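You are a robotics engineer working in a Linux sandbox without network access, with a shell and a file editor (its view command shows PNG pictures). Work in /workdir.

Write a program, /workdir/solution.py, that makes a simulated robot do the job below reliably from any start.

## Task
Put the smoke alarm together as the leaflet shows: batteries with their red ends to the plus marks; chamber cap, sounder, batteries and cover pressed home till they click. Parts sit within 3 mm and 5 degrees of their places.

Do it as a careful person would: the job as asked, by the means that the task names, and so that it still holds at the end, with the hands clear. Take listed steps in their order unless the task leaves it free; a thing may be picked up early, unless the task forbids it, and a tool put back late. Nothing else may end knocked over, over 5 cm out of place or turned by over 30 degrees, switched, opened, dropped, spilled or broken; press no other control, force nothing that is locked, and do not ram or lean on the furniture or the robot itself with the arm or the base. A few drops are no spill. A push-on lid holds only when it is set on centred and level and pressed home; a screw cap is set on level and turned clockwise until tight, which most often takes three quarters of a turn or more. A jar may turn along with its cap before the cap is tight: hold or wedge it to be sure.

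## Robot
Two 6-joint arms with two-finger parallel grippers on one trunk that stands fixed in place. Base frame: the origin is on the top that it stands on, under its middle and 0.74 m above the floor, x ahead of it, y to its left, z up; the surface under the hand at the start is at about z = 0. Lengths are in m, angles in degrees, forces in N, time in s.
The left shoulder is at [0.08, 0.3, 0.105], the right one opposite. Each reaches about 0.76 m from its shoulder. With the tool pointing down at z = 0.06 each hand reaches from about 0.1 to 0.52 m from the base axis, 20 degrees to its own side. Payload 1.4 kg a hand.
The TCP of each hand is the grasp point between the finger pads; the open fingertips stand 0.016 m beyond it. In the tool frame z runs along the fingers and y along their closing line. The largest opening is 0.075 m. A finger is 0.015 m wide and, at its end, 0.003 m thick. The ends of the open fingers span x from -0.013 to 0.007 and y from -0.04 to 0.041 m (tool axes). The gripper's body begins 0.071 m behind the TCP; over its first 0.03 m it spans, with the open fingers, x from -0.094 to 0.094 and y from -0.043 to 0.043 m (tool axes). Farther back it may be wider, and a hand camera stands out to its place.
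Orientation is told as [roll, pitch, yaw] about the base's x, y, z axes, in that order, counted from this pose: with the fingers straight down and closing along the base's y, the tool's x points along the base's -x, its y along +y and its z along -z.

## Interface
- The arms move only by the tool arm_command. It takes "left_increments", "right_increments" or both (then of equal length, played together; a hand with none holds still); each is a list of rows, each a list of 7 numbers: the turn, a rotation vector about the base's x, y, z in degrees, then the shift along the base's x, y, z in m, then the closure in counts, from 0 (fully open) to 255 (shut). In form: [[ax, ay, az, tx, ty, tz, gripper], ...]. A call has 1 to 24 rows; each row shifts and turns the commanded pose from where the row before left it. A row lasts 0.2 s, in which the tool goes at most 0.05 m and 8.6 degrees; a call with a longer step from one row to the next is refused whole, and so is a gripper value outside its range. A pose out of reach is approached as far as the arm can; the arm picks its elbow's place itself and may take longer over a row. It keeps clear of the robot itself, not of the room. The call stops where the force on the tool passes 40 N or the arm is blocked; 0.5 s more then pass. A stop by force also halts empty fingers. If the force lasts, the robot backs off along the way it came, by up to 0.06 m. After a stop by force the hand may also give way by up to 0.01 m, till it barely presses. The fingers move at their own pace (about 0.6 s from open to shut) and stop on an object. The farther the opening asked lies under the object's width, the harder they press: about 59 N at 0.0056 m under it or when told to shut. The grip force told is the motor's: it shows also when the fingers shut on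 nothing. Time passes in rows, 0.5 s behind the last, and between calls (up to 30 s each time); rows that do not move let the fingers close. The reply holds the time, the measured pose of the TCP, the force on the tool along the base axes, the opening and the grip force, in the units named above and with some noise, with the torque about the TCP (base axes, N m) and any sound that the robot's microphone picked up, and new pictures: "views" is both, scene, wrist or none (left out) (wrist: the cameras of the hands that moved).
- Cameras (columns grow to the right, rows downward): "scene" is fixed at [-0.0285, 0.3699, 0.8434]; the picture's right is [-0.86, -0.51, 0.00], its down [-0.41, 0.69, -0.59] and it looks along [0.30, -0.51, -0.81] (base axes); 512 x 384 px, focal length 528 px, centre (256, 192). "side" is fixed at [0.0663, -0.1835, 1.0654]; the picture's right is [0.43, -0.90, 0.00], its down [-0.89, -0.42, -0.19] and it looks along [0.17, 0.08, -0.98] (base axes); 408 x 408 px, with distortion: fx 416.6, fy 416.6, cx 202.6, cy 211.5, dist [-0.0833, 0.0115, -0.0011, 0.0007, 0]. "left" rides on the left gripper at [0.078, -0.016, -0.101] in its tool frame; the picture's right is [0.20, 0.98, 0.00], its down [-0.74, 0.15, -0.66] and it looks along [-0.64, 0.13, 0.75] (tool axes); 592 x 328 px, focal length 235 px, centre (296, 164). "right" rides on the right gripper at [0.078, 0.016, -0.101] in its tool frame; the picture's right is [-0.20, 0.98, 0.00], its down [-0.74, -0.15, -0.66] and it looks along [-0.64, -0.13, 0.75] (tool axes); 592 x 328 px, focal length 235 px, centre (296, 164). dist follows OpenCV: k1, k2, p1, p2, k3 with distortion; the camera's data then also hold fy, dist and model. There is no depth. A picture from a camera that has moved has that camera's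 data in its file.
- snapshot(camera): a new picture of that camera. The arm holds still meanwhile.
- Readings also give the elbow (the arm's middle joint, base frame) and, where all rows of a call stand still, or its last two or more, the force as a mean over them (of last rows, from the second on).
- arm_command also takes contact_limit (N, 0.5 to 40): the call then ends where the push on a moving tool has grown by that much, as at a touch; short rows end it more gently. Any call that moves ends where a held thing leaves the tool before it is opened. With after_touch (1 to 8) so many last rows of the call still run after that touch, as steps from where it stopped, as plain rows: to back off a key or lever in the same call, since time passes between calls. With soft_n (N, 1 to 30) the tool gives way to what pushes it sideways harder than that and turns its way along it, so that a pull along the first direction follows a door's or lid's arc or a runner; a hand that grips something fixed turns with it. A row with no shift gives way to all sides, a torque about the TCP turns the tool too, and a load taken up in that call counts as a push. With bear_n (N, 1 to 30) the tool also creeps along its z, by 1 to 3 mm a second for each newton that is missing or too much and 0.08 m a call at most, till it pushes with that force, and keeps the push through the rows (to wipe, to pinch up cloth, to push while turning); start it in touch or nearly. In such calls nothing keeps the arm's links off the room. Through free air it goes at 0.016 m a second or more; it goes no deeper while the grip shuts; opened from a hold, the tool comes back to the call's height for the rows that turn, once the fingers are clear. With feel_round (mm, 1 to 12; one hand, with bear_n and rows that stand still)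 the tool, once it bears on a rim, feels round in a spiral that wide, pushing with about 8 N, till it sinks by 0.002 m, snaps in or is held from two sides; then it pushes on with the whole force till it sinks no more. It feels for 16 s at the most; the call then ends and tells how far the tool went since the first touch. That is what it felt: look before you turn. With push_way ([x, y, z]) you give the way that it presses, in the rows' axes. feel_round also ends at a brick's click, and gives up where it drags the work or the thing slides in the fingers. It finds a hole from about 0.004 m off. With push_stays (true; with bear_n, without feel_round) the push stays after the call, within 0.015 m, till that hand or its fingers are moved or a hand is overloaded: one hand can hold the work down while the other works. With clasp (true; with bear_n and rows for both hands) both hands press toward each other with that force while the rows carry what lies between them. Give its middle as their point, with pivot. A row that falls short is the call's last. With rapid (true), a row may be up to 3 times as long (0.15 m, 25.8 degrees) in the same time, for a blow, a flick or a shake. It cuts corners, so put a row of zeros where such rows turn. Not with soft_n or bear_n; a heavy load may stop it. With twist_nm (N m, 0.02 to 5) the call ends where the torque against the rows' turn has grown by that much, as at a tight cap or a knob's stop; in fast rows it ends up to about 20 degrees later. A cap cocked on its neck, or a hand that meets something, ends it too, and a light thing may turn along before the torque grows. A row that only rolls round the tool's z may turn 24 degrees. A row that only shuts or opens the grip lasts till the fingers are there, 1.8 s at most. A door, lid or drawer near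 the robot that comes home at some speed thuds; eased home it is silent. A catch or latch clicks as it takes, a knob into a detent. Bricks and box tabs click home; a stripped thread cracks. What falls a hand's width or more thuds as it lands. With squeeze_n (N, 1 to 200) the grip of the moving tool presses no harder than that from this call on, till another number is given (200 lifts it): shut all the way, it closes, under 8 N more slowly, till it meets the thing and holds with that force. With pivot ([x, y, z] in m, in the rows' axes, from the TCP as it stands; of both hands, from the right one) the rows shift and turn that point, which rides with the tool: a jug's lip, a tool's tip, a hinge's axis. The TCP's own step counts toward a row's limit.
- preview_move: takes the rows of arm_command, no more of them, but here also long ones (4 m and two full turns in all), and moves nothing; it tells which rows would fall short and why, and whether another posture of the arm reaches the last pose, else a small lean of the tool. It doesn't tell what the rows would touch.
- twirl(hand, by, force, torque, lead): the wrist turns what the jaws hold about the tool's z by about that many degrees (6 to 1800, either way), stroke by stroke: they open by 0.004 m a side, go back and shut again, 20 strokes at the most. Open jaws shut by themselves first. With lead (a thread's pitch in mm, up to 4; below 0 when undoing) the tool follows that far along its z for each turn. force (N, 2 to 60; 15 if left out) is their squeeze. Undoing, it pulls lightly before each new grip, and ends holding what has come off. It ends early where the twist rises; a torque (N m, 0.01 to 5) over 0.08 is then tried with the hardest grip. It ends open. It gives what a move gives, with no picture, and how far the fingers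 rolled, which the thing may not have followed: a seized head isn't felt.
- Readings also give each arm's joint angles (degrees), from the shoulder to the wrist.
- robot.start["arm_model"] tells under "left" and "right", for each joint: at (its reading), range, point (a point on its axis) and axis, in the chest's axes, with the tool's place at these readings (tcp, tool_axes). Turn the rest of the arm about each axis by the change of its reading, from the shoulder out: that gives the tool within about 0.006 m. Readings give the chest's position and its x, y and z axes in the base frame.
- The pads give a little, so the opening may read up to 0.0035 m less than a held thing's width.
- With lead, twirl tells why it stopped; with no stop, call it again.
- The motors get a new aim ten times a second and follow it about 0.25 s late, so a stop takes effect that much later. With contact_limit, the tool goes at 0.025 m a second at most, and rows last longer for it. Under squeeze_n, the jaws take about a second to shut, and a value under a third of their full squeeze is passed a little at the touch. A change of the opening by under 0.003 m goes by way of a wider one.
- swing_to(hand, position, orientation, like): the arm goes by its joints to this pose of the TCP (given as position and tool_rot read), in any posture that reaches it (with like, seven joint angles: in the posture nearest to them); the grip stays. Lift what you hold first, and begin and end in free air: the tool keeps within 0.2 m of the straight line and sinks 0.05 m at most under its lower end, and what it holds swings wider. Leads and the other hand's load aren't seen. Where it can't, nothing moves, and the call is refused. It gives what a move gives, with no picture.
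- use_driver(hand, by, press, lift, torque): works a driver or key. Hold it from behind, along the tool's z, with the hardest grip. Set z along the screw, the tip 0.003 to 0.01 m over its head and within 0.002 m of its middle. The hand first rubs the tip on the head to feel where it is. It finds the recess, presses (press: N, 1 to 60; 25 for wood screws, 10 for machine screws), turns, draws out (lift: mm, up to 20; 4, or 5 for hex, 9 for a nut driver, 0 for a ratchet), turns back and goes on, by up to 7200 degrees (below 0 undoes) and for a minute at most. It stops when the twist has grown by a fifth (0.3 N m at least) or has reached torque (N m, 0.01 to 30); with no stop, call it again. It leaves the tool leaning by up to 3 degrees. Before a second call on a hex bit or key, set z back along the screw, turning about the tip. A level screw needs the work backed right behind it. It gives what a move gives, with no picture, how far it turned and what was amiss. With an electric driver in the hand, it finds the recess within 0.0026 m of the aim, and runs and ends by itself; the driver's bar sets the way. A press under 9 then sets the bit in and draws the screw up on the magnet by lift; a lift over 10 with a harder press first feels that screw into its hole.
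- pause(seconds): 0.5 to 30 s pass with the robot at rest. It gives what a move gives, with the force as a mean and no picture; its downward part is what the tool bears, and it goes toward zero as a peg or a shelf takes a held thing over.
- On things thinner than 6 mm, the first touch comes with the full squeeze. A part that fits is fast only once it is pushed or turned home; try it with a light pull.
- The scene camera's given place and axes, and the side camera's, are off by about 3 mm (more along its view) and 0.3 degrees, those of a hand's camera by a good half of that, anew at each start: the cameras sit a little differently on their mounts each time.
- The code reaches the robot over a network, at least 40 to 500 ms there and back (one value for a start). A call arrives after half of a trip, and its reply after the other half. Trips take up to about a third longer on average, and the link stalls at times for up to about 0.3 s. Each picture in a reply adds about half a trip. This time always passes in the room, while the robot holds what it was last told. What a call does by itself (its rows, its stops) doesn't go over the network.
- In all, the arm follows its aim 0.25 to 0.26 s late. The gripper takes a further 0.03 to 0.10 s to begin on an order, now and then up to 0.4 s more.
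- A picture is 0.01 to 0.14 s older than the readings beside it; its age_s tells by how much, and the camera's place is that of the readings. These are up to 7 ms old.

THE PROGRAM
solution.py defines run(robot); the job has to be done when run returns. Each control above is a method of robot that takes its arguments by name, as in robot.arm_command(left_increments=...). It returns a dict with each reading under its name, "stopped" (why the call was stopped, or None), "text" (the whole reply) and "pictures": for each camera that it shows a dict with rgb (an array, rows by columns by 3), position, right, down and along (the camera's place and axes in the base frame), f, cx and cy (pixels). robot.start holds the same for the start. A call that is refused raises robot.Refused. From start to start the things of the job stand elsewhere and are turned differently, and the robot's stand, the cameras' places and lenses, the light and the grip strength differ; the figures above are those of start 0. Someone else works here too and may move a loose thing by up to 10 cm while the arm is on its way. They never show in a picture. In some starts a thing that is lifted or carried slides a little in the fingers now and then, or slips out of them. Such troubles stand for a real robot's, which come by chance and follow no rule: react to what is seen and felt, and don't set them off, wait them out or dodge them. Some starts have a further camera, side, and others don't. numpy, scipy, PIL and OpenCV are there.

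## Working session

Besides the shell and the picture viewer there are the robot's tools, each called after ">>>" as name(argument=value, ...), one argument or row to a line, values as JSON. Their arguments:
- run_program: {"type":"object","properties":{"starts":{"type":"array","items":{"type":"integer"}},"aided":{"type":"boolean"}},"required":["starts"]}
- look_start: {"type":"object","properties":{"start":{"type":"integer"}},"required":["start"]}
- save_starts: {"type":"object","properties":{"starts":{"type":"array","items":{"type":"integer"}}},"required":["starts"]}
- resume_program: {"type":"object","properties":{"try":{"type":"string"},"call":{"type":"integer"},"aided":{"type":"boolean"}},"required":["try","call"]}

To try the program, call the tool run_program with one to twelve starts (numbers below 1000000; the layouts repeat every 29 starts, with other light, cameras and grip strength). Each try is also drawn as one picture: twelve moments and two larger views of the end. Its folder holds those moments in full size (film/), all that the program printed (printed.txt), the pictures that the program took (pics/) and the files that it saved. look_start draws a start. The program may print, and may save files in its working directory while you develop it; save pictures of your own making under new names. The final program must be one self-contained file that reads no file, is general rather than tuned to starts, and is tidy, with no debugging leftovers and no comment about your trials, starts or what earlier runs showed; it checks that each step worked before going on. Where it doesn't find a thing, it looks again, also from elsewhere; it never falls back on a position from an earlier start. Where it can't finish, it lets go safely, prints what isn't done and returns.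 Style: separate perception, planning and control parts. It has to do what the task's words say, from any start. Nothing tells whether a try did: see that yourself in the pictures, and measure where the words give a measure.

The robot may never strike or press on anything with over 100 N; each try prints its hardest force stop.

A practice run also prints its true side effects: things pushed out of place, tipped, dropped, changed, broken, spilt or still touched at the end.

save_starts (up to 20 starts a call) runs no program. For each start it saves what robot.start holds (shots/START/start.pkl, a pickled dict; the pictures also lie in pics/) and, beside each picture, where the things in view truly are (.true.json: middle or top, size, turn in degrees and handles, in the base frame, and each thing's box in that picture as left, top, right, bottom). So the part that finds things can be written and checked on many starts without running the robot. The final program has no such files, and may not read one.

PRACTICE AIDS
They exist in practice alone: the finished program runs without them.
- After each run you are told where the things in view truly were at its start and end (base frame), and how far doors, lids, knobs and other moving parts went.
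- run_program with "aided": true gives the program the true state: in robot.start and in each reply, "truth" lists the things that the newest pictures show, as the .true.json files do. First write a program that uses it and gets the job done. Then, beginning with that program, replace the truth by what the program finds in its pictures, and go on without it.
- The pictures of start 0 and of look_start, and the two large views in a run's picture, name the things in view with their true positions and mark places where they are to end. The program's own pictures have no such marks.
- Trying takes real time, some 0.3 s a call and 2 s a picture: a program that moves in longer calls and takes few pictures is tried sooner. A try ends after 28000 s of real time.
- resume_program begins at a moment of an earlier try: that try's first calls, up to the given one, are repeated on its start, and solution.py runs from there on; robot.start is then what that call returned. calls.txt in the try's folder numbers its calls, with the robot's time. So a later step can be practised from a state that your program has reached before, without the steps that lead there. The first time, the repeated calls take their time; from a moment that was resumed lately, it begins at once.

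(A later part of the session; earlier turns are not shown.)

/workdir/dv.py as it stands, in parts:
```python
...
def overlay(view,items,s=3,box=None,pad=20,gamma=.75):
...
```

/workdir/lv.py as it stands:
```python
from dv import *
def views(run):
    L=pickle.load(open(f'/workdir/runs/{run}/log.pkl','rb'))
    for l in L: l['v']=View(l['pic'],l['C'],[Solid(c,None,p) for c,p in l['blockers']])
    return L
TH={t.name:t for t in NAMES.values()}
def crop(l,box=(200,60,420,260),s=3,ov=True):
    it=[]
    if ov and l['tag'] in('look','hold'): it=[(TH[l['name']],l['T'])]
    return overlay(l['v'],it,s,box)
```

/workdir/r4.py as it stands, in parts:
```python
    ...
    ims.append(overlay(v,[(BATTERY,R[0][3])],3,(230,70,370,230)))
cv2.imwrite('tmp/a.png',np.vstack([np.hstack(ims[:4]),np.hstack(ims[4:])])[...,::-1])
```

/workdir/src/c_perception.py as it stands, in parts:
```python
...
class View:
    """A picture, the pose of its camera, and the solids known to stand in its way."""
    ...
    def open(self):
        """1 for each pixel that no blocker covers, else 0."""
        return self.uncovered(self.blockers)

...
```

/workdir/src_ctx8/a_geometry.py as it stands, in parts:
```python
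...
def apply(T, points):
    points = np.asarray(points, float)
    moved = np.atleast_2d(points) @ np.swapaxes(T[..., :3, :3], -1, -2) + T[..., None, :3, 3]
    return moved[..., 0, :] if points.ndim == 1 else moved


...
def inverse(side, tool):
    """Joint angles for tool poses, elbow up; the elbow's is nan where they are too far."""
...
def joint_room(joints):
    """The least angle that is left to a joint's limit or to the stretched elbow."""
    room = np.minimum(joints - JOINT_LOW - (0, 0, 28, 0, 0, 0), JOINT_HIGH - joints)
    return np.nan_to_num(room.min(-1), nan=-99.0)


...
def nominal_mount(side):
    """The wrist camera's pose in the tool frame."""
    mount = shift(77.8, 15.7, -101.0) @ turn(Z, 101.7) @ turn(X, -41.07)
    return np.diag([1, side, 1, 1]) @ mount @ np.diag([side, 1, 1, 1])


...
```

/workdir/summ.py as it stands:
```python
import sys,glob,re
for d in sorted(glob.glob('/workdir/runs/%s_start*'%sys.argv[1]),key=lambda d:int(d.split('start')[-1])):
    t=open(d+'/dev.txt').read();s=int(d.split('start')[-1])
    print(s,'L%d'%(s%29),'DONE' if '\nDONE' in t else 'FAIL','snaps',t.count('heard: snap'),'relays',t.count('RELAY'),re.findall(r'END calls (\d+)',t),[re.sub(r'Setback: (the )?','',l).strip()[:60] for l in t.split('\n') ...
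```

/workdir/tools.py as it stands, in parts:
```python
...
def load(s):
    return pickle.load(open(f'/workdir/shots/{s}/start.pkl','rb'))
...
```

>>> run_program(
  starts=[331,332,333,334,335,336,337,338,339,340,341,328],
  aided=true,
)

```text
start 331: the program ran to its end; ended at 491 s after 309 calls; force stops 0; side effects: none; picture: runs/032_start331/film.png
truly, at the start (base frame, m): circuit board middle [0.189, 0.034, 0.013], turned -156.0 degrees; insect screen middle [0.046, -0.175, 0.005], turned -90.0 degrees; red test plunger middle [0.101, -0.063, 0.022], turned 109.0 degrees; chamber cap middle [0.329, 0.036, 0.006], turned -162.0 degrees; sounder middle [0.082, 0.09, 0.008], turned 163.0 degrees; blue battery middle [0.242, -0.445, 0.007], turned 151.0 degrees; blue battery middle [0.304, -0.337, 0.007], turned -52.0 degrees; alarm cover middle [0.296, -0.591, 0.027], turned 160.0 degrees; leaflet middle [0.519, -0.107, 0.133], turned -88.0 degrees; battery rest middle [0.165, -0.375, 0.006], turned -90.0 degrees
truly, at the end (base frame, m): circuit board middle [0.221, -0.19, 0.043], turned -90.0 degrees; insect screen middle [0.221, -0.222, 0.042], turned -105.0 degrees; red test plunger middle [0.22, -0.19, 0.058], turned 108.0 degrees; chamber cap middle [0.221, -0.222, 0.053], turned 168.0 degrees; sounder middle [0.221, -0.158, 0.04], turned 43.0 degrees; blue battery middle [0.176, -0.19, 0.037], turned -90.0 degrees; blue battery middle [0.264, -0.19, 0.037], turned -90.0 degrees; alarm cover middle [0.22, -0.19, 0.049], turned -94.0 degrees; battery rest middle [0.165, -0.375, 0.006], turned -90.0 degrees; leaflet middle [0.519, -0.107, 0.133], turned -88.0 degrees

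start 332: the program ran to its end; ended at 712 s after 405 calls; force stops 0; side effects: none; picture: runs/032_start332/film.png
truly, at the start (base frame, m): circuit board middle [0.229, 0.128, 0.013], turned 81.0 degrees; insect screen middle [0.411, -0.258, 0.005], turned 33.0 degrees; red test plunger middle [0.166, 0.007, 0.022], turned 20.0 degrees; chamber cap middle [0.185, 0.286, 0.006], turned 107.0 degrees; sounder middle [0.306, 0.047, 0.008], turned 103.0 degrees; blue battery middle [0.293, -0.387, 0.007], turned -78.0 degrees; blue battery middle [0.076, -0.126, 0.007], turned 3.0 degrees; alarm cover middle [0.122, -0.503, 0.027], turned 50.0 degrees; battery rest middle [0.215, -0.325, 0.006], turned -90.0 degrees; leaflet middle [0.562, -0.055, 0.133], turned -89.0 degrees
truly, at the end (base frame, m): circuit board middle [0.271, -0.141, 0.043], turned -90.0 degrees; insect screen middle [0.27, -0.173, 0.042], turned -28.0 degrees; red test plunger middle [0.27, -0.141, 0.058], turned 19.0 degrees; chamber cap middle [0.271, -0.173, 0.053], turned -44.0 degrees; sounder middle [0.271, -0.109, 0.04], turned 87.0 degrees; blue battery middle [0.314, -0.14, 0.037], turned -90.0 degrees; alarm cover middle [0.27, -0.14, 0.049], turned -175.0 degrees; battery rest middle [0.215, -0.325, 0.006], turned -90.0 degrees

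start 333: the program ran to its end; ended at 437 s after 296 calls; force stops 0; side effects: none; picture: runs/032_start333/film.png
truly, at the start (base frame, m): circuit board middle [0.298, -0.008, 0.013], turned -21.0 degrees; insect screen middle [0.125, -0.17, 0.005], turned 54.0 degrees; red test plunger middle [0.184, 0.115, 0.022], turned -47.0 degrees; chamber cap middle [0.408, -0.063, 0.006], turned -72.0 degrees; sounder middle [0.307, -0.084, 0.008], turned -126.0 degrees; blue battery middle [0.144, -0.269, 0.007], turned -21.0 degrees; blue battery middle [0.452, -0.335, 0.007], turned -131.0 degrees; alarm cover middle [0.414, -0.497, 0.027], turned -86.0 degrees; battery rest middle [0.265, -0.425, 0.006], turned -90.0 degrees; leaflet middle [0.622, -0.217, 0.133], turned -93.0 degrees
truly, at the end (base frame, m): circuit board middle [0.321, -0.241, 0.043], turned -90.0 degrees; insect screen middle [0.321, -0.273, 0.042], turned -21.0 degrees; red test plunger middle [0.32, -0.241, 0.058], turned 60.0 degrees; chamber cap middle [0.321, -0.273, 0.053], turned -89.0 degrees; sounder middle [0.321, -0.209, 0.04], turned -140.0 degrees; blue battery middle [0.364, -0.24, 0.037], turned -90.0 degrees; alarm cover middle [0.32, -0.24, 0.049], turned 49.0 degrees; battery rest middle [0.265, -0.425, 0.006], turned -90.0 degrees

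start 334: the program ran to its end; ended at 642 s after 400 calls; force stops 0; side effects: none; picture: runs/032_start334/film.png
truly, at the start (base frame, m): circuit board middle [0.365, 0.168, 0.013], turned 13.0 degrees; insect screen middle [0.186, -0.04, 0.005], turned 63.0 degrees; red test plunger middle [0.161, 0.198, 0.022], turned -174.0 degrees; chamber cap middle [0.173, 0.025, 0.006], turned 165.0 degrees; sounder middle [0.438, 0.264, 0.008], turned 59.0 degrees; blue battery middle [0.127, -0.108, 0.007], turned 122.0 degrees; blue battery middle [0.36, -0.296, 0.007], turned 170.0 degrees; alarm cover middle [0.392, -0.472, 0.027], turned 28.0 degrees; battery rest middle [0.265, -0.275, 0.006], turned -90.0 degrees; leaflet middle [0.591, -0.068, 0.133], turned -95.0 degrees
truly, at the end (base frame, m): circuit board middle [0.321, -0.091, 0.043], turned -90.0 degrees; insect screen middle [0.321, -0.123, 0.042], turned 76.0 degrees; chamber cap middle [0.321, -0.123, 0.053], turned 118.0 degrees; sounder middle [0.321, -0.059, 0.04], turned -45.0 degrees; blue battery middle [0.276, -0.09, 0.037], turned -91.0 degrees; blue battery middle [0.364, -0.09, 0.037], turned -90.0 degrees; alarm cover middle [0.32, -0.09, 0.049], turned 117.0 degrees; battery rest middle [0.265, -0.275, 0.006], turned -90.0 degrees
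Setback: there is no room for the hand at the battery.

start 335: the program ran to its end; ended at 588 s after 343 calls; force stops 0; side effects: none; picture: runs/032_start335/film.png
truly, at the start (base frame, m): circuit board middle [0.568, 0.076, 0.013], turned 92.0 degrees; insect screen middle [0.18, -0.169, 0.005], turned -58.0 degrees; red test plunger middle [0.264, -0.044, 0.022], turned 19.0 degrees; chamber cap middle [0.333, 0.042, 0.006], turned 63.0 degrees; sounder middle [0.338, 0.185, 0.008], turned -124.0 degrees; blue battery middle [0.193, -0.328, 0.007], turned 91.0 degrees; blue battery middle [0.391, -0.441, 0.007], turned -73.0 degrees; alarm cover middle [0.348, -0.592, 0.027], turned -20.0 degrees; leaflet middle [0.579, -0.287, 0.133], turned -87.0 degrees; battery rest middle [0.265, -0.375, 0.006], turned -90.0 degrees
truly, at the end (base frame, m): circuit board middle [0.321, -0.191, 0.043], turned -90.0 degrees; insect screen middle [0.321, -0.222, 0.042], turned -44.0 degrees; red test plunger middle [0.32, -0.191, 0.058], turned 49.0 degrees; chamber cap middle [0.321, -0.223, 0.053], turned 32.0 degrees; blue battery middle [0.364, -0.19, 0.037], turned -90.0 degrees; blue battery middle [0.276, -0.19, 0.037], turned -91.0 degrees; alarm cover middle [0.32, -0.19, 0.049], turned 85.0 degrees; battery rest middle [0.265, -0.375, 0.006], turned -90.0 degrees; leaflet middle [0.579, -0.287, 0.133], turned -87.0 degrees
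Setback: the cover seems to be out of reach.

start 336: the program ran to its end; ended at 620 s after 403 calls; force stops 0; side effects: none; picture: runs/032_start336/film.png
truly, at the start (base frame, m): circuit board middle [0.239, 0.163, 0.013], turned 124.0 degrees; insect screen middle [0.444, -0.072, 0.005], turned 49.0 degrees; red test plunger middle [0.392, -0.004, 0.022], turned -136.0 degrees; chamber cap middle [0.379, 0.238, 0.006], turned -56.0 degrees; sounder middle [0.308, -0.013, 0.008], turned -71.0 degrees; blue battery middle [0.133, -0.308, 0.007], turned 94.0 degrees; blue battery middle [0.162, -0.134, 0.007], turned 124.0 degrees; alarm cover middle [0.531, -0.474, 0.027], turned -123.0 degrees; battery rest middle [0.265, -0.375, 0.006], turned -90.0 degrees; leaflet middle [0.604, -0.141, 0.133], turned -86.0 degrees
truly, at the end (base frame, m): circuit board middle [0.321, -0.191, 0.043], turned -90.0 degrees; red test plunger middle [0.32, -0.191, 0.058], turned -76.0 degrees; chamber cap middle [0.321, -0.223, 0.053], turned -177.0 degrees; sounder middle [0.321, -0.159, 0.04], turned -86.0 degrees; blue battery middle [0.276, -0.19, 0.037], turned -91.0 degrees; blue battery middle [0.364, -0.19, 0.037], turned -91.0 degrees; alarm cover middle [0.32, -0.19, 0.049], turned 114.0 degrees; battery rest middle [0.265, -0.375, 0.006], turned -90.0 degrees
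Setback: the right arm was stopped on its way.

start 337: the program ran to its end; ended at 714 s after 415 calls; force stops 0; side effects: none; picture: runs/032_start337/film.png
truly, at the start (base frame, m): circuit board middle [0.241, 0.243, 0.013], turned 26.0 degrees; insect screen middle [0.162, -0.148, 0.005], turned 81.0 degrees; red test plunger middle [0.334, 0.175, 0.022], turned 151.0 degrees; chamber cap middle [0.4, 0.097, 0.006], turned 179.0 degrees; sounder middle [0.09, -0.008, 0.008], turned 122.0 degrees; blue battery middle [0.166, -0.035, 0.007], turned -118.0 degrees; blue battery middle [0.135, -0.229, 0.007], turned -145.0 degrees; alarm cover middle [0.271, -0.44, 0.027], turned 14.0 degrees; battery rest middle [0.265, -0.275, 0.006], turned -90.0 degrees; leaflet middle [0.624, -0.071, 0.133], turned -88.0 degrees
truly, at the end (base frame, m): circuit board middle [0.321, -0.091, 0.043], turned -90.0 degrees; insect screen middle [0.321, -0.123, 0.042], turned 80.0 degrees; red test plunger middle [0.32, -0.091, 0.058], turned 90.0 degrees; chamber cap middle [0.321, -0.123, 0.053], turned 165.0 degrees; sounder middle [0.321, -0.059, 0.04], turned -162.0 degrees; blue battery middle [0.364, -0.09, 0.037], turned -91.0 degrees; blue battery middle [0.276, -0.09, 0.037], turned -90.0 degrees; alarm cover middle [0.32, -0.09, 0.049], turned 104.0 degrees; battery rest middle [0.265, -0.275, 0.006], turned -90.0 degrees
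Setback: the circuit board sits too deep in the fingers.

start 338: the program ran to its end; ended at 571 s after 362 calls; force stops 0; side effects: none; picture: runs/032_start338/film.png
truly, at the start (base frame, m): circuit board middle [0.146, 0.194, 0.013], turned -146.0 degrees; insect screen middle [0.45, -0.123, 0.005], turned 99.0 degrees; red test plunger middle [0.178, -0.179, 0.022], turned 37.0 degrees; chamber cap middle [0.45, -0.004, 0.006], turned 114.0 degrees; sounder middle [0.287, 0.046, 0.008], turned -14.0 degrees; blue battery middle [0.45, -0.194, 0.007], turned -27.0 degrees; blue battery middle [0.331, -0.407, 0.007], turned -179.0 degrees; alarm cover middle [0.198, -0.528, 0.027], turned 115.0 degrees; battery rest middle [0.265, -0.325, 0.006], turned -90.0 degrees; leaflet middle [0.595, -0.207, 0.133], turned -88.0 degrees
truly, at the end (base frame, m): circuit board middle [0.321, -0.141, 0.043], turned -90.0 degrees; insect screen middle [0.321, -0.172, 0.042], turned 159.0 degrees; red test plunger middle [0.32, -0.141, 0.058], turned 61.0 degrees; chamber cap middle [0.321, -0.173, 0.053], turned 23.0 degrees; sounder middle [0.321, -0.109, 0.04], turned -29.0 degrees; blue battery middle [0.364, -0.14, 0.037], turned -90.0 degrees; blue battery middle [0.276, -0.14, 0.037], turned -90.0 degrees; alarm cover middle [0.32, -0.14, 0.049], turned -124.0 degrees; battery rest middle [0.265, -0.325, 0.006], turned -90.0 degrees; leaflet middle [0.595, -0.207, 0.133], turned -88.0 degrees
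Setback: there is no free way for the right arm.

start 339: the program ran to its end; ended at 646 s after 336 calls; force stops 0; side effects: none; picture: runs/032_start339/film.png
truly, at the start (base frame, m): circuit board middle [0.184, 0.497, 0.013], turned -13.0 degrees; insect screen middle [0.38, 0.492, 0.005], turned 24.0 degrees; red test plunger middle [0.263, 0.356, 0.022], turned -156.0 degrees; chamber cap middle [0.176, 0.22, 0.006], turned 33.0 degrees; sounder middle [0.286, 0.545, 0.008], turned -167.0 degrees; blue battery middle [0.372, -0.036, 0.011], turned -115.0 degrees; blue battery middle [0.149, 0.024, 0.007], turned 140.0 degrees; alarm cover middle [0.224, -0.164, 0.027], turned 102.0 degrees; leaflet middle [0.551, 0.267, 0.133], turned -87.0 degrees; battery rest middle [0.371, 0.019, 0.006], turned -114.0 degrees
truly, at the end (base frame, m): circuit board middle [0.321, 0.21, 0.043], turned -90.0 degrees; insect screen middle [0.321, 0.177, 0.042], turned -65.0 degrees; red test plunger middle [0.32, 0.21, 0.058], turned 99.0 degrees; chamber cap middle [0.321, 0.178, 0.053], turned 18.0 degrees; sounder middle [0.321, 0.242, 0.04], turned 178.0 degrees; blue battery middle [0.364, 0.21, 0.038], turned -89.0 degrees; blue battery middle [0.276, 0.21, 0.037], turned -90.0 degrees; alarm cover middle [0.32, 0.21, 0.049], turned 132.0 degrees; leaflet middle [0.551, 0.267, 0.133], turned -87.0 degrees; white pizza box lid flap middle [0.21, -0.682, 0.002], turned to 0.0 degrees (shut 90.0, open 0.0); battery rest middle [0.371, 0.02, 0.006], turned -115.0 degrees
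truly, parts that move: white pizza box lid flap turns from 90 (shut) to 0 (open) degrees: 0 at the start, 0 to 0 on the way, 0 at the end

start 340: the program ran to its end; ended at 701 s after 447 calls; force stops 0; side effects: none; picture: runs/032_start340/film.png
truly, at the start (base frame, m): circuit board middle [0.146, 0.169, 0.013], turned 123.0 degrees; insect screen middle [0.322, 0.193, 0.005], turned -92.0 degrees; red test plunger middle [0.443, -0.143, 0.022], turned -121.0 degrees; chamber cap middle [0.438, 0.217, 0.006], turned 59.0 degrees; sounder middle [0.328, 0.095, 0.008], turned -26.0 degrees; blue battery middle [0.106, -0.046, 0.007], turned -110.0 degrees; blue battery middle [0.209, -0.385, 0.007], turned -41.0 degrees; alarm cover middle [0.443, -0.474, 0.027], turned 36.0 degrees; battery rest middle [0.265, -0.275, 0.006], turned -90.0 degrees; leaflet middle [0.608, -0.108, 0.133], turned -85.0 degrees
truly, at the end (base frame, m): circuit board middle [0.321, -0.091, 0.043], turned -90.0 degrees; insect screen middle [0.321, -0.122, 0.042], turned -58.0 degrees; red test plunger middle [0.32, -0.091, 0.058], turned -120.0 degrees; chamber cap middle [0.321, -0.123, 0.053], turned -15.0 degrees; sounder middle [0.321, -0.059, 0.04], turned -148.0 degrees; blue battery middle [0.364, -0.09, 0.037], turned -91.0 degrees; blue battery middle [0.276, -0.09, 0.037], turned -91.0 degrees; alarm cover middle [0.32, -0.09, 0.049], turned 36.0 degrees; battery rest middle [0.265, -0.275, 0.006], turned -90.0 degrees
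Setback: the insect screen is not where it was.
Setback: the insect screen is not where it was.
Setback: the chamber cap is not where it was.

start 341: the program ran to its end; ended at 458 s after 314 calls; force stops 0; side effects: none; picture: runs/032_start341/film.png
truly, at the start (base frame, m): circuit board middle [0.372, 0.02, 0.013], turned -47.0 degrees; insect screen middle [0.123, -0.125, 0.005], turned -135.0 degrees; red test plunger middle [0.468, -0.251, 0.022], turned 135.0 degrees; chamber cap middle [0.435, -0.095, 0.006], turned 68.0 degrees; sounder middle [0.363, 0.171, 0.008], turned 173.0 degrees; blue battery middle [0.213, -0.026, 0.007], turned -165.0 degrees; blue battery middle [0.19, -0.418, 0.007], turned -105.0 degrees; alarm cover middle [0.348, -0.537, 0.027], turned 20.0 degrees; battery rest middle [0.265, -0.375, 0.006], turned -90.0 degrees; leaflet middle [0.621, -0.069, 0.133], turned -89.0 degrees
truly, at the end (base frame, m): circuit board middle [0.321, -0.191, 0.043], turned -90.0 degrees; insect screen middle [0.322, -0.223, 0.042], turned -150.0 degrees; red test plunger middle [0.32, -0.191, 0.058], turned 166.0 degrees; chamber cap middle [0.321, -0.223, 0.053], turned 53.0 degrees; sounder middle [0.321, -0.159, 0.04], turned -67.0 degrees; blue battery middle [0.364, -0.19, 0.037], turned -90.0 degrees; blue battery middle [0.276, -0.19, 0.037], turned -90.0 degrees; alarm cover middle [0.32, -0.19, 0.049], turned 125.0 degrees; battery rest middle [0.265, -0.375, 0.006], turned -90.0 degrees

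start 328: the program ran to its end; ended at 677 s after 446 calls; force stops 0; side effects: none; picture: runs/032_start328/film.png
truly, at the start (base frame, m): circuit board middle [0.161, 0.153, 0.013], turned -129.0 degrees; insect screen middle [0.295, 0.195, 0.005], turned 163.0 degrees; red test plunger middle [0.249, 0.293, 0.022], turned -24.0 degrees; chamber cap middle [0.397, 0.113, 0.006], turned 151.0 degrees; sounder middle [0.392, -0.249, 0.008], turned 65.0 degrees; blue battery middle [0.442, -0.24, 0.007], turned -104.0 degrees; blue battery middle [0.154, -0.021, 0.007], turned 61.0 degrees; alarm cover middle [0.432, -0.52, 0.027], turned 161.0 degrees; battery rest middle [0.265, -0.275, 0.006], turned -90.0 degrees; leaflet middle [0.591, -0.14, 0.133], turned -89.0 degrees
truly, at the end (base frame, m): circuit board middle [0.321, -0.091, 0.043], turned -90.0 degrees; insect screen middle [0.322, -0.123, 0.042], turned 89.0 degrees; red test plunger middle [0.32, -0.091, 0.058], turned -120.0 degrees; chamber cap middle [0.321, -0.123, 0.053], turned 136.0 degrees; sounder middle [0.321, -0.059, 0.04], turned 94.0 degrees; blue battery middle [0.276, -0.09, 0.038], turned -90.0 degrees; blue battery middle [0.364, -0.09, 0.037], turned -91.0 degrees; alarm cover middle [0.32, -0.09, 0.049], turned 146.0 degrees; battery rest middle [0.265, -0.275, 0.006], turned -90.0 degrees; leaflet middle [0.591, -0.14, 0.133], turned -89.0 degrees
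Setback: the battery is not where it was.
```

```bash
cd /workdir; python3 summ.py 032; for s in 335 336 337 338 340; do echo "--- $s"; grep -n -B7 -A3 "Setback" runs/032_start$s/dev.txt | cut -c1-230 | head -48; done
```

```text
328 L9 DONE snaps 5 relays 4 ['446'] ['265 battery is not where it was'] []
331 L12 DONE snaps 5 relays 0 ['309'] [] []
332 L13 DONE snaps 5 relays 3 ['405'] [] []
333 L14 DONE snaps 5 relays 0 ['296'] [] []
334 L15 DONE snaps 5 relays 3 ['400'] ['300 there is no room for the hand at the battery'] []
335 L16 DONE snaps 5 relays 1 ['343'] ['303 cover seems to be out of reach'] []
336 L17 DONE snaps 5 relays 3 ['403'] ['358 right arm was stopped on its way'] ['! 358 arm_command stopped in row 14 (right hand): the held thing left the tool; the commanded pose is now the ']
337 L18 DONE snaps 5 relays 3 ['415'] ['72 circuit board sits too deep in the fingers'] []
338 L19 DONE snaps 5 relays 2 ['362'] ['23 there is no free way for the right arm'] ['! 19 preview_move None ["right hand would fall short: row 10, 11, 12, 13, 14, 15, 16, 17, 18, 19, 20, 21, 22, ', '! 20 preview_move None ["right hand would fall short: row 13, 14, 15, 16, 17, 18, 19, 20, 21, 22, 23, 24 (row ', '! 21 preview_move None ["right hand would fall short: row 13, 14, 15, 16, 17, 18, 19, 20, 21, 22, 23, 24 (row ', '! 22 preview_move None ["right hand would fall short: row 14, 15, 16, 17, 18, 19, 20, 21, 22, 23, 24 (row 14: ']
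339 L20 DONE snaps 5 relays 1 ['336'] [] []
340 L21 DONE snaps 5 relays 5 ['447'] ['103 insect screen is not where it was', '119 insect screen is not where it was', '212 chamber cap is not where it was'] []
341 L22 DONE snaps 5 relays 0 ['314'] [] []
--- 335
194-299  bearings [ 0.37 -0.75 -0.2  -0.11  0.1  -0.2 ]
195-299    seated [-0.45 -0.76  0.7   2.71 -0.06 -0.76] F [ 1.3 -0.4  2.4]
196-302  bearings [-0.44 -0.04 -0.38 -0.13  0.01  0.06]
197-302 look battery [-0.53  0.04  0.87 -0.21 -0.02 -0.55] 0.89 true [-44.1  -1.2  37. ] yaw -91.0 tilt 3
198-TRUE board[-0. -2. 43.] y-90 t0 z[30. 56.]; screen[  1. -33.  42.] y-44 t0 z[37. 47.]; plunger[ 1. -2. 58.] y50 t0 z[36. 79.]; cap[ -0. -34.  53.] y32 t0 z[47. 59.]; sounder[-0. 30. 40.] y11 t0 z[32. 48.]; battery[44. -1. 37.]
199-checkpoint 303
200-===== cover
201:303 Setback: the cover seems to be out of reach 
202-305 t=524 cpu=68 PLAN right cover final from [  28. -402.   -0.] to [ 0.  0. 22.] merit 21.5 open 75 tips [ 0.  0. 42.] cost 0.0
203-309 stock hover cover:0(t0.6,d15) rest:2(t0.9,d4) leaflet:6
204-309 look cover [-0.1  -5.05  8.72 -1.46 -0.6  -0.  ] 0.91 
--- 336
226-337 t=527 cpu=81 PLAN right cover final from [ 212. -287.    0.] to [ 0. -0. 22.] merit 19.0 open 75 tips [ 0.  0. 42.] cost 0.0
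227-342 stock hover cover:2(t0.2,d12) rest:1(t0.8,d5) leaflet:6
228-342 look cover [ 3.97  1.43  6.36 -1.19 -0.66  0.  ] 0.91 
229-345 look cover [-0.24  2.36 -0.78  0.01  0.32 -0.  ] 0.93 
230-347 look cover [ 0.59 -0.22  0.57 -0.28 -0.1   0.  ] 0.88 
231-356  hold [-2.43  1.   -0.59 -0.07 -0.05 -0.  ] 0.81 at [ 0.44 -0.66 57.45] open 52.5 true [ 217.5 -287.2   48. ] yaw -123.0 tilt 2
232-   ! 358 arm_command stopped in row 14 (right hand): the held thing left the tool; the commanded pose is now the measured one ['stopped in row 14 (right hand): the held thing left the tool; the commanded pose is now the measur
233:358 Setback: the right arm was stopped on its way 
234-362 t=563 cpu=85 PLAN right cover final from [ 173. -259.    0.] to [ 0. -0. 22.] merit 20.0 open 75 tips [ 0.  0. 42.] cost 0.0
235-365 stock hover cover:3(t0.8,d4) rest:1(t0.8,d5) leaflet:6
236-365 look cover [ 1.1   1.13  4.63 -1.08 -0.59 -0.  ] 0.93 
--- 337
18-56    lower [ 0.37  0.72  0.42  0.24 -0.18 -0.34] F [ 1.9 -2.5  4. ]
19-60 t=147 cpu=36 PLAN right circuit board final from [-105.  210.    0.] to [-0. -0. 31.] merit 20.0 open 55 tips [  0. -32.  12.] cost 0.0
20-64 stock hover board:4/-1(t0.9,d4) screen:3(t0.9,d4) cap:1(t0.8,d5) sounder:1(t0.8,d11) plunger:3(t0.9,d4) battery:3/-1(t0.5,d4) battery:3/-1(t0.8,d4) cover:2(t0.9,d12) rest:6(t0.5,d7) leaflet:3
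21-64 look circuit board [-2.11  0.8   2.54  0.15 -0.24 -0.83] 0.94 
22-66 look circuit board [ 0.03 -0.38 -0.15  0.02 -0.08  0.02] 0.94 
23-68 look circuit board [ 0.12  0.05  0.14  0.24 -0.01 -0.02] 0.94 
24-72  hold [ 0.76 -1.35 -0.31 -0.01 -0.08  0.29] 0.87 at [25.27 22.4  23.64] open 29.0 true [-101.9  208.4   27. ] yaw -46.0 tilt 1
25:72 Setback: the circuit board sits too deep in the fingers 
26-76  hold [ 0.   -0.01 -0.02  0.    0.   -0.03] 0.90 at [25.28 22.39 23.62] open 29.0 true [-99.9 211.4  28. ] yaw -46.0 tilt 0
27-77    lower [ 0.41  0.44 11.24  0.11 -0.19 -0.06] F [1.7 2.  0.4]
28-78    lower [-0.26  0.23  9.1  -0.09 -0.19  0.03] F [ 0.4 -0.1  0.7]
--- 338
9-20 barred (13, array([  96.68,   11.57,  136.06,  -43.63,  111.99, -115.49]), np.float64(40.81191606088014))
10-   ! 21 preview_move None ["right hand would fall short: row 13, 14, 15, 16, 17, 18, 19, 20, 21, 22, 23, 24 (row 13: the arm would meet the robot's body; short by 0.012 m and 3.0 degrees; no clear posture reaches the last pose 
11-21 barred (13, array([  96.76,    9.12,  138.21,  -46.47,  112.09, -115.65]), np.float64(38.11965678212614))
12-   ! 22 preview_move None ["right hand would fall short: row 14, 15, 16, 17, 18, 19, 20, 21, 22, 23, 24 (row 14: the arm would meet the robot's body; short by 0.021 m and 4.0 degrees; no clear posture reaches the last pose from
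13-22 barred (14, array([  96.74,   10.3 ,  137.36,  -42.86,  112.04, -115.47]), np.float64(38.2058982103439))
14-   ! 23 preview_move None ["right hand would fall short: row 14, 15, 16, 17, 18, 19, 20, 21, 22, 23, 24 (row 14: the arm would meet the robot's body; short by 0.008 m and 2.0 degrees; no clear posture reaches the last pose from
15-23 barred (14, array([  96.69,   13.67,  137.01,  -44.21,  111.98, -115.38]), np.float64(36.77100115991912))
16:23 Setback: there is no free way for the right arm 
17-40 calibrated left [ -0.35  -0.17   0.64  -3.09   0.12  -1.61 -15.71  -2.93   4.8    0.32  -0.27] [ 318.16 -140.1 ] 1.0558255815960618
18-40 t=101 cpu=55 PLAN left circuit board RELAY from [-168.  335.   -0.] to [-175.  140.   -0.] merit 18.6 open 55 tips [  0. -32.  12.] cost 2.0
19-45 stock hover board:5/-2(t0.8,d4) screen:3(t0.7,d6) cap:3(t0.8,d6) sounder:5(t0.8,d6) plunger:2(t0.9,d4) battery:4/0(t0.8,d7) battery:3/2(t0.8,d9) cover:1(t0.9,d10) rest:4(t0.8,d7) leaflet:3
--- 340
39-checkpoint 94
40-===== insect screen
41-94 t=183 cpu=45 PLAN right insect screen final from [ -2. 284.   0.] to [  0. -32.  37.] merit 7.2 open 62 tips [0. 0. 2.] cost 6.0
42-99 stock hover screen:5(t0.8,d4) cap:6(t0.8,d5) sounder:1(t0.8,d6) plunger:0(t0.6,d5) battery:4/-1(t0.8,d10) battery:2/-1(t0.8,d13) cover:2(t0.2,d10) rest:?(t0.8,d7) leaflet:0
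43-99 look insect screen [-0.02 -0.11  3.05  0.01 -0.05  0.  ] 0.95 
44-101 look insect screen [-0.47 -0.6  -0.61  0.04 -0.06  0.  ] 0.94 
45-103 look insect screen [-2.72  0.68  0.26 -0.01 -0.   -0.  ] 0.05 
46:103 Setback: the insect screen is not where it was 
47-113 stock seek screen:151(t0.4,d14) cap:2(t0.8,d15) sounder:5(t0.8,d6) plunger:0(t0.8,d5) battery:2/-1(t0.8,d10) battery:2/0(t0.8,d13) cover:2(t0.8,d10) rest:5(t0.8,d7) leaflet:0
48-115 t=225 cpu=55 PLAN left insect screen RELAY from [133. 323.   0.] to [-140.  105.    0.] merit 21.5 open 62 tips [0. 0. 2.] cost 0.0
49-119 stock hover screen:151(t0.1,d19) cap:1(t0.9,d4) sounder:5(t0.8,d6) plunger:0(t0.8,d5) battery:2/-1(t0.8,d10) battery:2/0(t0.8,d13) cover:2(t0.8,d10) rest:5(t0.8,d7) leaflet:3
50-119 look insect screen [0. 0. 0. 0. 0. 0.] 0.00 
51:119 Setback: the insect screen is not where it was 
52-122 t=234 cpu=59 PLAN left insect screen RELAY from [-19. 306.   0.] to [-140.  105.    0.] merit 21.9 open 62 tips [0. 0. 2.] cost 0.0
53-125 stock hover screen:2(t0.7,d4) cap:2(t0.9,d4) sounder:0(t0.8,d5) plunger:0(t0.8,d5) battery:2/-1(t0.8,d10) battery:2/-2(t0.8,d13) cover:2(t0.8,d10) rest:5(t0.8,d7) leaflet:3
54-125 look insect screen [ 0.5   0.09  0.98 -0.08 -0.04  0.  ] 0.96 
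--
101-200    lower [-0.77  0.76  1.52  0.29 -0.01  0.09] F [-0.2  0.1  0.5]
102-201    lower [ 0.61  0.43  0.82  0.2  -0.06  0.29] F [-0.5 -1.3  2.8]
103-202    lower [-0.35  0.45  0.51  0.21 -0.06  0.09] F [ 0.  -0.2  4.4]
104-206 t=356 cpu=68 PLAN right chamber cap final from [-140.  105.    0.] to [  0. -32.  47.] merit 18.4 open 62 tips [0.  0.  3.5] cost 0.0
105-210 stock hover cap:4(t0.9,d4) sounder:0(t0.8,d5) plunger:0(t0.8,d5) battery:2/-1(t0.8,d10) battery:2/-2(t0.8,d13) cover:2(t0.8,d10) rest:5(t0.8,d7) leaflet:3
106-210 look chamber cap [ 0.01 -0.5   0.54  0.05  0.07  0.  ] 0.98 
107-212 look chamber cap [0. 0. 0. 0. 0. 0.] 0.00 
108:212 Setback: the chamber cap is not where it was 
109-213 t=369 cpu=71 PLAN right chamber cap final from [-161.   53.    0.] to [  0. -32.  47.] merit 18.3 open 62 tips [0.  0.  3.5] cost 0.0
110-216 stock hover cap:1(t0.9,d4) sounder:0(t0.8,d5) plunger:0(t0.8,d5) battery:2/-1(t0.8,d10) battery:2/1(t0.8,d4) cover:2(t0.8,d10) rest:5(t0.8,d7) leaflet:3
111-216 look chamber cap [ 0.09 -0.42  0.15  0.03  0.03 -0.  ] 0.98 
```

```bash
cd /workdir && rm -f tmp/a.png; cat > r5.py <<'E'
from lv import *
import collections
D=collections.defaultdict(list)
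for r in sorted(glob.glob('runs/032_*')):
    prev=None
    for l in pickle.load(open(r+'/log.pkl','rb')):
        if l['tag']=='hold' and prev=='look':
            D[l['name']].append((round(apply(inv(l['guess']),(3,0,16))[2],1),round(apply(inv(l['T']),(3,0,16))[2],1)))
        prev=l['tag']
for k,v in D.items(): print(k,' '.join('%.1f/%.1f'%x for x in v))
L=views('032_start340')
ims=[]
for l in L:
    if l['tag']=='look' and l['n'] in (99,101,103,210,212,216):
        im=overlay(l['v'],[(TH[l['name']],l['guess'])],1);cv2.putText(im,str(l['n']),(3,18),0,.6,(0,255,255),2);ims.append(im)
cv2.imwrite('tmp/a.png',np.vstack([np.hstack(ims[:3]),np.hstack(ims[3:])])[...,::-1])
E
python3 r5.py; sed -n 1,18p runs/032_start337/dev.txt | cut -c1-200
```

```text
circuit board 11.1/10.1 12.0/11.9 10.6/10.4 12.7/12.3 11.3/10.7 13.5/12.3 11.1/10.3 17.3/16.6 11.3/10.9 10.6/10.3 11.7/11.1 11.3/11.1 8.1/7.8 11.1/10.3 12.9/12.6 12.8/12.1 12.5/12.2 17.9/17.4 11.1/11.0 14.1/13.5
insect screen 1.0/0.7 2.3/1.9 3.2/2.7 3.8/3.1 0.7/0.1 1.9/1.6 0.7/0.3 2.0/1.6 3.4/3.0 2.1/1.3 1.7/1.5 1.1/0.9 1.5/0.4 1.4/1.0
chamber cap 2.1/2.1 5.3/5.1 4.1/4.4 3.0/2.9 3.7/3.4 3.4/3.2 3.3/2.9 2.0/2.1 1.1/1.0 2.5/2.5 5.2/5.2 3.6/3.8 4.1/4.3 3.4/3.4 3.4/3.4
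sounder 4.2/3.3 5.2/4.9 4.3/4.4 3.4/3.1 3.0/2.5 2.8/2.6 4.0/4.4 6.5/5.8 3.6/3.6 3.7/3.4 2.5/2.3 2.7/2.4 4.0/3.9
plunger 22.4/22.5 21.9/21.9 21.8/21.7 22.8/22.7 21.9/21.9 22.2/22.1 23.0/23.0 22.6/22.7 22.3/22.3 23.2/23.1 22.3/22.1 21.8/21.8 20.2/20.0 21.3/21.1
battery 2.6/2.6 1.6/1.7 2.6/2.6 1.5/1.3 2.3/2.2 2.3/2.4 4.1/4.2 2.2/1.9 2.3/2.5 1.1/1.3 2.2/1.5 3.1/3.3 2.4/2.2 3.5/3.6 2.7/2.6 1.3/1.1 2.7/2.4 4.0/3.6 3.6/3.5 1.8/1.7 3.3/3.4 1.5/1.4 2.7/2.6 2.0/1.9 2.4/2.3 1.4/1.1 1.0/1.1 1.2/1.3 4.1/4.0 2.1/2.2 2.0/2.1 1.3/1.0
cover 43.3/43.2 43.1/43.6 41.0/40.8 42.9/43.4 43.0/42.5 42.0/41.9 42.0/41.5 40.8/40.3 41.0/41.0 40.9/40.1 41.0/40.6 43.5/42.9 41.9/41.4 40.7/41.4
18 calibrated right [ -0.08  -0.89   0.54  -4.15  -2.05   0.95 -14.83  -6.27   2.13  -0.48   0.19] [318.05 -91.36] 0.5973033029239805
18 stock first board:5/-1(t0.8,d9) screen:3(t0.9,d4) cap:4(t0.8,d7) sounder:1(t0.8,d11) plunger:16(t0.8,d8) battery:2/6(t0.8,d6) battery:2/0(t0.8,d4) cover:2(t0.9,d12) rest:1(t0.8,d12) leaflet:1
checkpoint 18
===== circuit board
34 calibrated left [ -0.35  -0.24   0.94  -2.85   0.38   2.39 -12.32  -1.76   4.74   0.7   -0.38] [318.05 -91.36] 0.5972772354991129
34 t=92 cpu=33 PLAN left circuit board RELAY from [-78. 337.   0.] to [-105.  210.    0.] merit 21.6 open 55 tips [  0. -32.  12.] cost 0.0
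39 stock hover board:3/-1(t0.8,d4) screen:3(t0.9,d4) cap:3(t0.8,d5) sounder:1(t0.8,d11) plunger:3(t0.9,d4) battery:3/-1(t0.8,d4) battery:3/-1(t0.8,d4) cover:2(t0.9,d12) rest:6(t0.5,d7) leaflet:?
39 look circuit board [-2.53 -1.93  1.14  0.74 -0.17  0.02] 0.92 
41 look circuit board [-0.28 -0.85  0.06  0.23  0.12 -0.14] 0.95 
43 look circuit board [-0.41 -0.19 -0.09 -0.05 -0.11 -0.08] 0.93 
47  hold [-0.27  0.39 -0.16  0.06 -0.08  0.19] 0.90 at [34.7   0.54 27.13] open 29.8 true [-74.6 335.2  29. ] yaw 26.0 tilt 0
50  hold [-0.01 -0.02 -0.04 -0.    0.17  0.02] 0.83 at [34.7   0.53 27.09] open 29.8 true [-99.9 210.4  26. ] yaw -45.0 tilt 0
51    lower [-0.23  0.5   9.2   0.3  -0.1   0.06] F [ 0.8 -1.1  0.9]
52    lower [ 0.27  0.11  5.48  0.24 -0.18 -0.34] F [-0.4  0.1  1.3]
53    lower [-0.34  0.46  3.09  0.24 -0.17 -0.34] F [-0.6  0.6  0.1]
54    lower [ 1.11  0.37  0.97  0.17 -0.25 -0.34] F [-0.4  0.3  1.8]
55    lower [ 0.44 -0.09  0.46  0.17 -0.24 -0.44] F [ 1.6 -1.3  4.1]
56    lower [ 0.37  0.72  0.42  0.24 -0.18 -0.34] F [ 1.9 -2.5  4. ]
```

View /workdir/tmp/a.png

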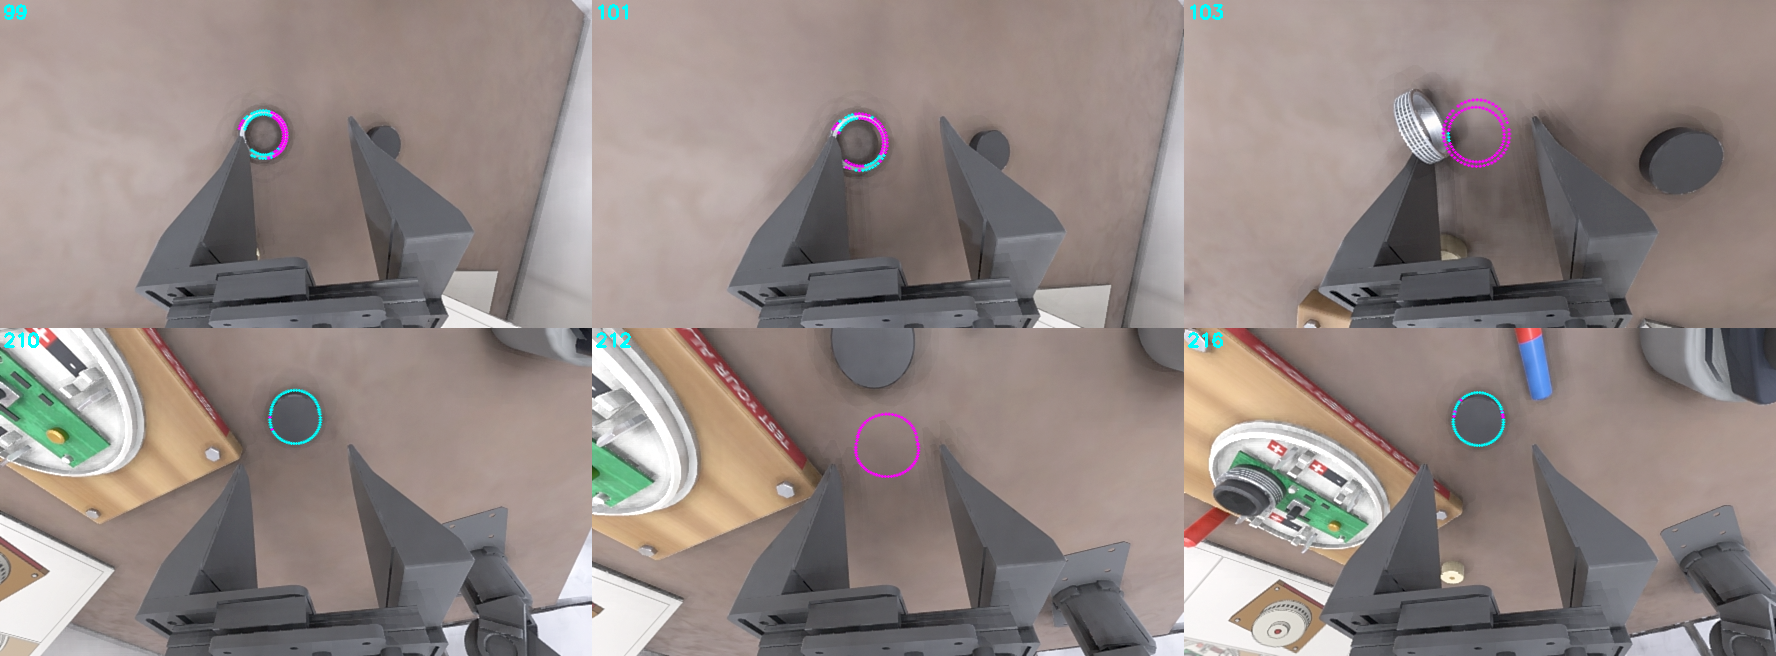

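```bash
cd /workdir && cat > r6.py <<'E'
from lv import *
for r in sorted(glob.glob('runs/032_*')+glob.glob('runs/029_*')):
    L=pickle.load(open(r+'/log.pkl','rb'))
    seq=[]
    for l in L:
        if l['tag']=='look' and not l['seated']:
            v=View(l['pic']);
            for side in (1,-1):
                tool=v.T@inv(nominal_mount(side));q=inverse(side,tool)
                Tc=l['C']@inv(nominal_mount(side))
                if abs(np.nan_to_num(q[4],nan=0)-90)<35 and np.abs(apply(inv(Tc),l['guess'][:3,3])[1])<14 and joint_room(q)>-25: break
            seq.append((l['n'],l['name'],q,apply(inv(Tc),l['guess'][:3,3])))
        else:
            if seq and min(s[2][2] for s in seq)<50:
                print(r[5:],seq[0][1]); [print('    ',s[0],s[2].round(1),s[3].round(1)) for s in seq]
            seq=[]
E
python3 r6.py | head -120
```

```text
029_start117 insect screen
     48 [ 44.4  50.4  42.8  81.4  89.  104.4] [ 2.  -7.6 80. ]
     50 [ 44.8  53.1  48.3  76.1  89.4 104.8] [ 3.5  0.5 30.9]
     52 [ 44.8  57.5  42.9  79.9  89.4 104.8] [ 3.3  1.8 17.5]
029_start117 chamber cap
     83 [55.  46.5 48.  82.  89.2 84.9] [ 2.6 -3.9 84.3]
     85 [55.2 50.4 51.6 77.9 89.4 84.9] [ 3.1  1.6 36.2]
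     87 [55.  50.9 55.  74.7 89.4 85.1] [ 4.3  2.4 18.2]
029_start117 battery
     229 [27.7 46.3 49.  78.7 89.3 18.6] [13.7 -2.1 80.7]
     231 [27.9 52.5 46.7 80.7 89.  19.6] [ 3.5  0.5 40.9]
     233 [28.1 53.6 51.2 76.6 89.4 20.1] [ 1.5  1.9 14.5]
029_start205 circuit board
     27 [61.6 50.7 43.3 84.  81.1 74. ] [27.7  4.6 86.6]
     29 [62.3 53.8 45.  82.3 81.  73.9] [27.5 10.7 53.6]
     31 [62.1 54.3 49.  78.5 80.9 74. ] [33.4 10.4 32.9]
029_start205 insect screen
     74 [ 54.4  47.2  47.6  76.8  90.5 -63.9] [ 4.9  9.4 80.9]
     76 [ 54.8  56.3  41.3  80.2  90.4 -63.9] [ 4.8  1.2 35.1]
     78 [ 54.6  56.1  45.5  76.9  90.4 -64. ] [ 2.2  0.3 18.2]
029_start205 chamber cap
     105 [ 45.4  56.1  39.1  72.1  71.4 108. ] [-19.1  -9.2  78.3]
     107 [ 45.5  59.3  42.5  68.9  71.3 108.1] [-0.9  0.3 34.6]
     109 [ 45.6  63.7  35.6  73.8  71.3 108.1] [ 1.6  0.7 26. ]
029_start210 circuit board
     30 [-34.9  45.9  52.7  81.1  91.9 -65. ] [27.7  5.5 76.7]
     32 [-34.3  51.4  48.   82.9  92.6 -66.5] [37.3 -0.1 47.3]
     34 [-33.7  51.1  54.   77.5  93.1 -66.9] [38.4 -0.1 23.9]
029_start210 chamber cap
     92 [-23.4  56.1  40.   77.7  72.9  99.3] [-12.8  14.2  76.7]
     94 [-23.1  63.2  35.7  81.2  72.4 100.1] [-0.1 -1.1 34.2]
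     96 [-23.1  62.8  39.4  78.   72.4 100.1] [ 3.8 -0.8 22.1]
029_start210 battery
     194 [ 44.2 -22.7 133.8  70.7  92.9  65.3] [ 1.6 -0.2 76.9]
     196 [ 42.9 -20.9 141.7  61.3  93.   66.8] [ 5.3 -3.1 34.8]
     198 [77.5 69.  20.4 86.8 89.6 30.3] [ 7.7 -0.5 18.3]
029_start23 insect screen
     50 [ 40.6  49.5  44.9  60.1  83.5 -16.4] [25.   7.3 75.7]
     52 [ 40.8  59.1  35.3  65.4  82.7 -16.3] [ 9.1  1.  33.6]
     54 [ 40.8  58.6  40.4  61.7  82.6 -16.3] [ 0.6 -0.1 18.3]
029_start41 chamber cap
     84 [54.  48.9 44.6 83.2 90.1 -4.1] [ 3.6 -3.2 81.1]
     86 [53.8 49.1 56.4 72.4 90.1 -4.5] [ 2.7 -0.7 29.8]
     88 [53.5 48.7 59.5 69.6 90.1 -4.7] [ 0.4 -1.2 18.1]
029_start52 insect screen
     54 [41.  53.2 37.6 65.8 88.7 -1.9] [21.5  5.7 74.6]
     56 [41.4 58.3 37.  62.7 88.1 -1.1] [14.7  0.3 32.2]
     61 [42.3 51.4 41.8 62.5 98.4 27.9] [28.1 -3.  69.7]
     63 [42.5 60.6 32.7 67.6 98.6 28.2] [ 9.9 -1.1 32.1]
     65 [42.3 59.1 39.4 63.1 98.6 28.3] [ 2.5  1.9 17.5]
029_start52 sounder
     137 [56.8 46.7 47.9 81.4 89.4 -1.5] [ 7.6 -1.  78.8]
     139 [56.6 49.4 52.3 77.2 89.5 -1.1] [ 1.6  0.3 40.6]
     141 [56.6 50.2 56.  72.8 89.4 -1.9] [ 3.5 -0.4 18. ]
029_start70 chamber cap
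     81 [53.4 47.2 47.5 79.7 90.1 -5.4] [11.2  2.2 79.6]
     83 [53.7 48.7 56.5 72.7 90.1 -4.8] [ 0.5 -2.4 31.1]
     85 [53.9 49.4 58.4 70.5 90.1 -4.3] [ 0.7 -3.4 17. ]
029_start75 insect screen
     92 [ 35.8  49.7  43.7  82.9  91.3 -38.5] [-4.8  0.5 75.7]
     94 [ 36.3  49.8  54.2  72.5  91.2 -38.7] [ 0.3 -1.  28.3]
     96 [ 36.2  49.7  57.2  69.7  91.2 -38.8] [-1.2 -0.6 16.3]
029_start75 plunger
     222 [43.8 48.3 44.6 79.8 91.3 -1.1] [ 2.2  0.3 79.3]
     224 [43.9 54.3 38.7 83.3 91.5 -1.3] [-2.5  0.5 62. ]
     226 [43.7 53.1 46.6 76.6 91.1 -1.2] [-1.6  0.4 37. ]
029_start75 cover
     355 [ -15.6   50.2   43.4   81.6   90.7 -105.5] [-2.4  6.  77.1]
     357 [ -15.3   47.8   48.1   78.6   91.2 -105.7] [ 0.7  2.8 71.3]
     359 [ -15.1   50.4   45.    80.3   91.3 -104.7] [ 0.1  0.4 62.9]
032_start328 chamber cap
     123 [49.9 52.3 40.8 64.9 92.6  7.2] [30.1  4.7 72.5]
     125 [50.4 55.8 43.  61.3 92.7  7.8] [16.4 -0.2 31.5]
     127 [50.5 60.2 37.6 66.  92.7  7.7] [ 5.3 -0.4 19.9]
032_start331 chamber cap
     87 [53.4 47.  47.1 80.  90.2 -5.4] [10.6  4.  79.7]
     89 [53.9 47.6 57.3 72.1 90.4 -5. ] [ 0.3 -0.2 34.9]
     91 [53.7 48.3 58.6 70.2 90.2 -4.9] [ 0.8  0.1 23.8]
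032_start335 chamber cap
     131 [51.2 46.1 49.8 77.6 89.6  5.4] [ 9.7  0.7 78.9]
     133 [51.6 55.2 43.5 81.  89.8  6. ] [ 5.  -1.7 35.8]
     135 [51.4 55.  47.9 77.4 89.7  6.1] [ 4.2  0.7 18.6]
032_start335 sounder
     166 [ 35.7  28.6  86.3  83.2 105.2 -43.7] [-26.7  -4.1  75.6]
     168 [ 51.   61.2  36.   74.2  71.5 111.5] [-5.1 -0.1 40.5]
     170 [ 50.7  61.2  40.8  70.   71.5 111.6] [ 4.2 -0.5 21.3]
032_start336 insect screen
     91 [ 35.7  50.1  42.5  83.4  90.7 -38.9] [ 2.5  1.6 76.2]
     93 [ 36.1  50.6  54.2  73.   90.8 -39. ] [ 0.9 -2.1 21. ]
     95 [ 35.8  50.   56.2  70.5  90.8 -39.1] [ 2.6  1.5 15.7]
032_start336 plunger
     215 [41.  48.7 45.  79.4 91.5 26.2] [ 9.1 -1.7 75.8]
     217 [41.1 52.4 41.6 82.  91.4 26.2] [ 3.5 -0.3 62.6]
     219 [40.8 52.4 48.7 75.8 91.4 26.3] [ 2.7  2.  31.6]
032_start336 cover
     342 [-26.2  47.1  49.6  77.9  90.9 109. ] [ 1.  -2.  74.8]
     345 [-25.7  51.   40.5  82.2  91.8 109.9] [  0.4 -13.1  76. ]
     347 [-25.4  50.6  46.3  79.5  91.8 110. ] [ 3.4 -1.5 54.4]
032_start336 cover
     365 [-25.   46.5  48.8  80.7  91.   65.5] [ 5.   1.2 81.1]
     367 [-24.5  48.5  45.8  81.8  91.6  65.5] [ 7.1 -2.3 73.3]
     369 [-24.4  47.3  52.3  76.7  91.7  66.1] [ 5.  -0.5 54.3]
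032_start337 chamber cap
     155 [48.6 55.  34.9 72.  92.8  2.6] [22.2  5.  78.7]
     157 [49.2 57.2 39.8 66.3 93.   3. ] [11.5 -0.  36.7]
     159 [49.2 56.5 44.3 63.1 93.   3.2] [ 5.4 -0.4 24.3]
032_start338 circuit board
     45 [ 44.8 -22.3 133.7  70.6  89.6  49.8] [-19.8  22.4  79.4]
     47 [ 44.8 -21.4 140.2  64.4  89.3  52. ] [-25.8  15.8  48.2]
     49 [77.6 68.7 19.6 89.9 87.  47.5] [-29.    4.2  30.4]
032_start338 chamber cap
     132 [ 44.8  48.3  46.   76.2  92.  -70.1] [ 4.3 10.7 76.8]
     134 [ 44.8  56.1  41.1  79.5  91.9 -70.4] [ 3.1  0.7 34.2]
     136 [ 44.6  56.5  44.4  76.9  92.  -70.3] [ 0.3 -1.3 16.1]
032_start339 battery
     174 [ 51.   47.7  48.3  83.3  88.2 -79. ] [ -0.5 -10.9  75.7]
     176 [ 35.3  22.1  98.5  54.   90.  127.8] [ 6.3 -4.8 33.3]
     178 [ 32.8  23.5 102.   49.1  83.1 126.2] [ 4.1  0.2 15.1]
032_start340 insect screen
     99 [ 44.2  34.2  89.5  82.8 120.2 -29.7] [-36.4 -21.2  62.6]
```

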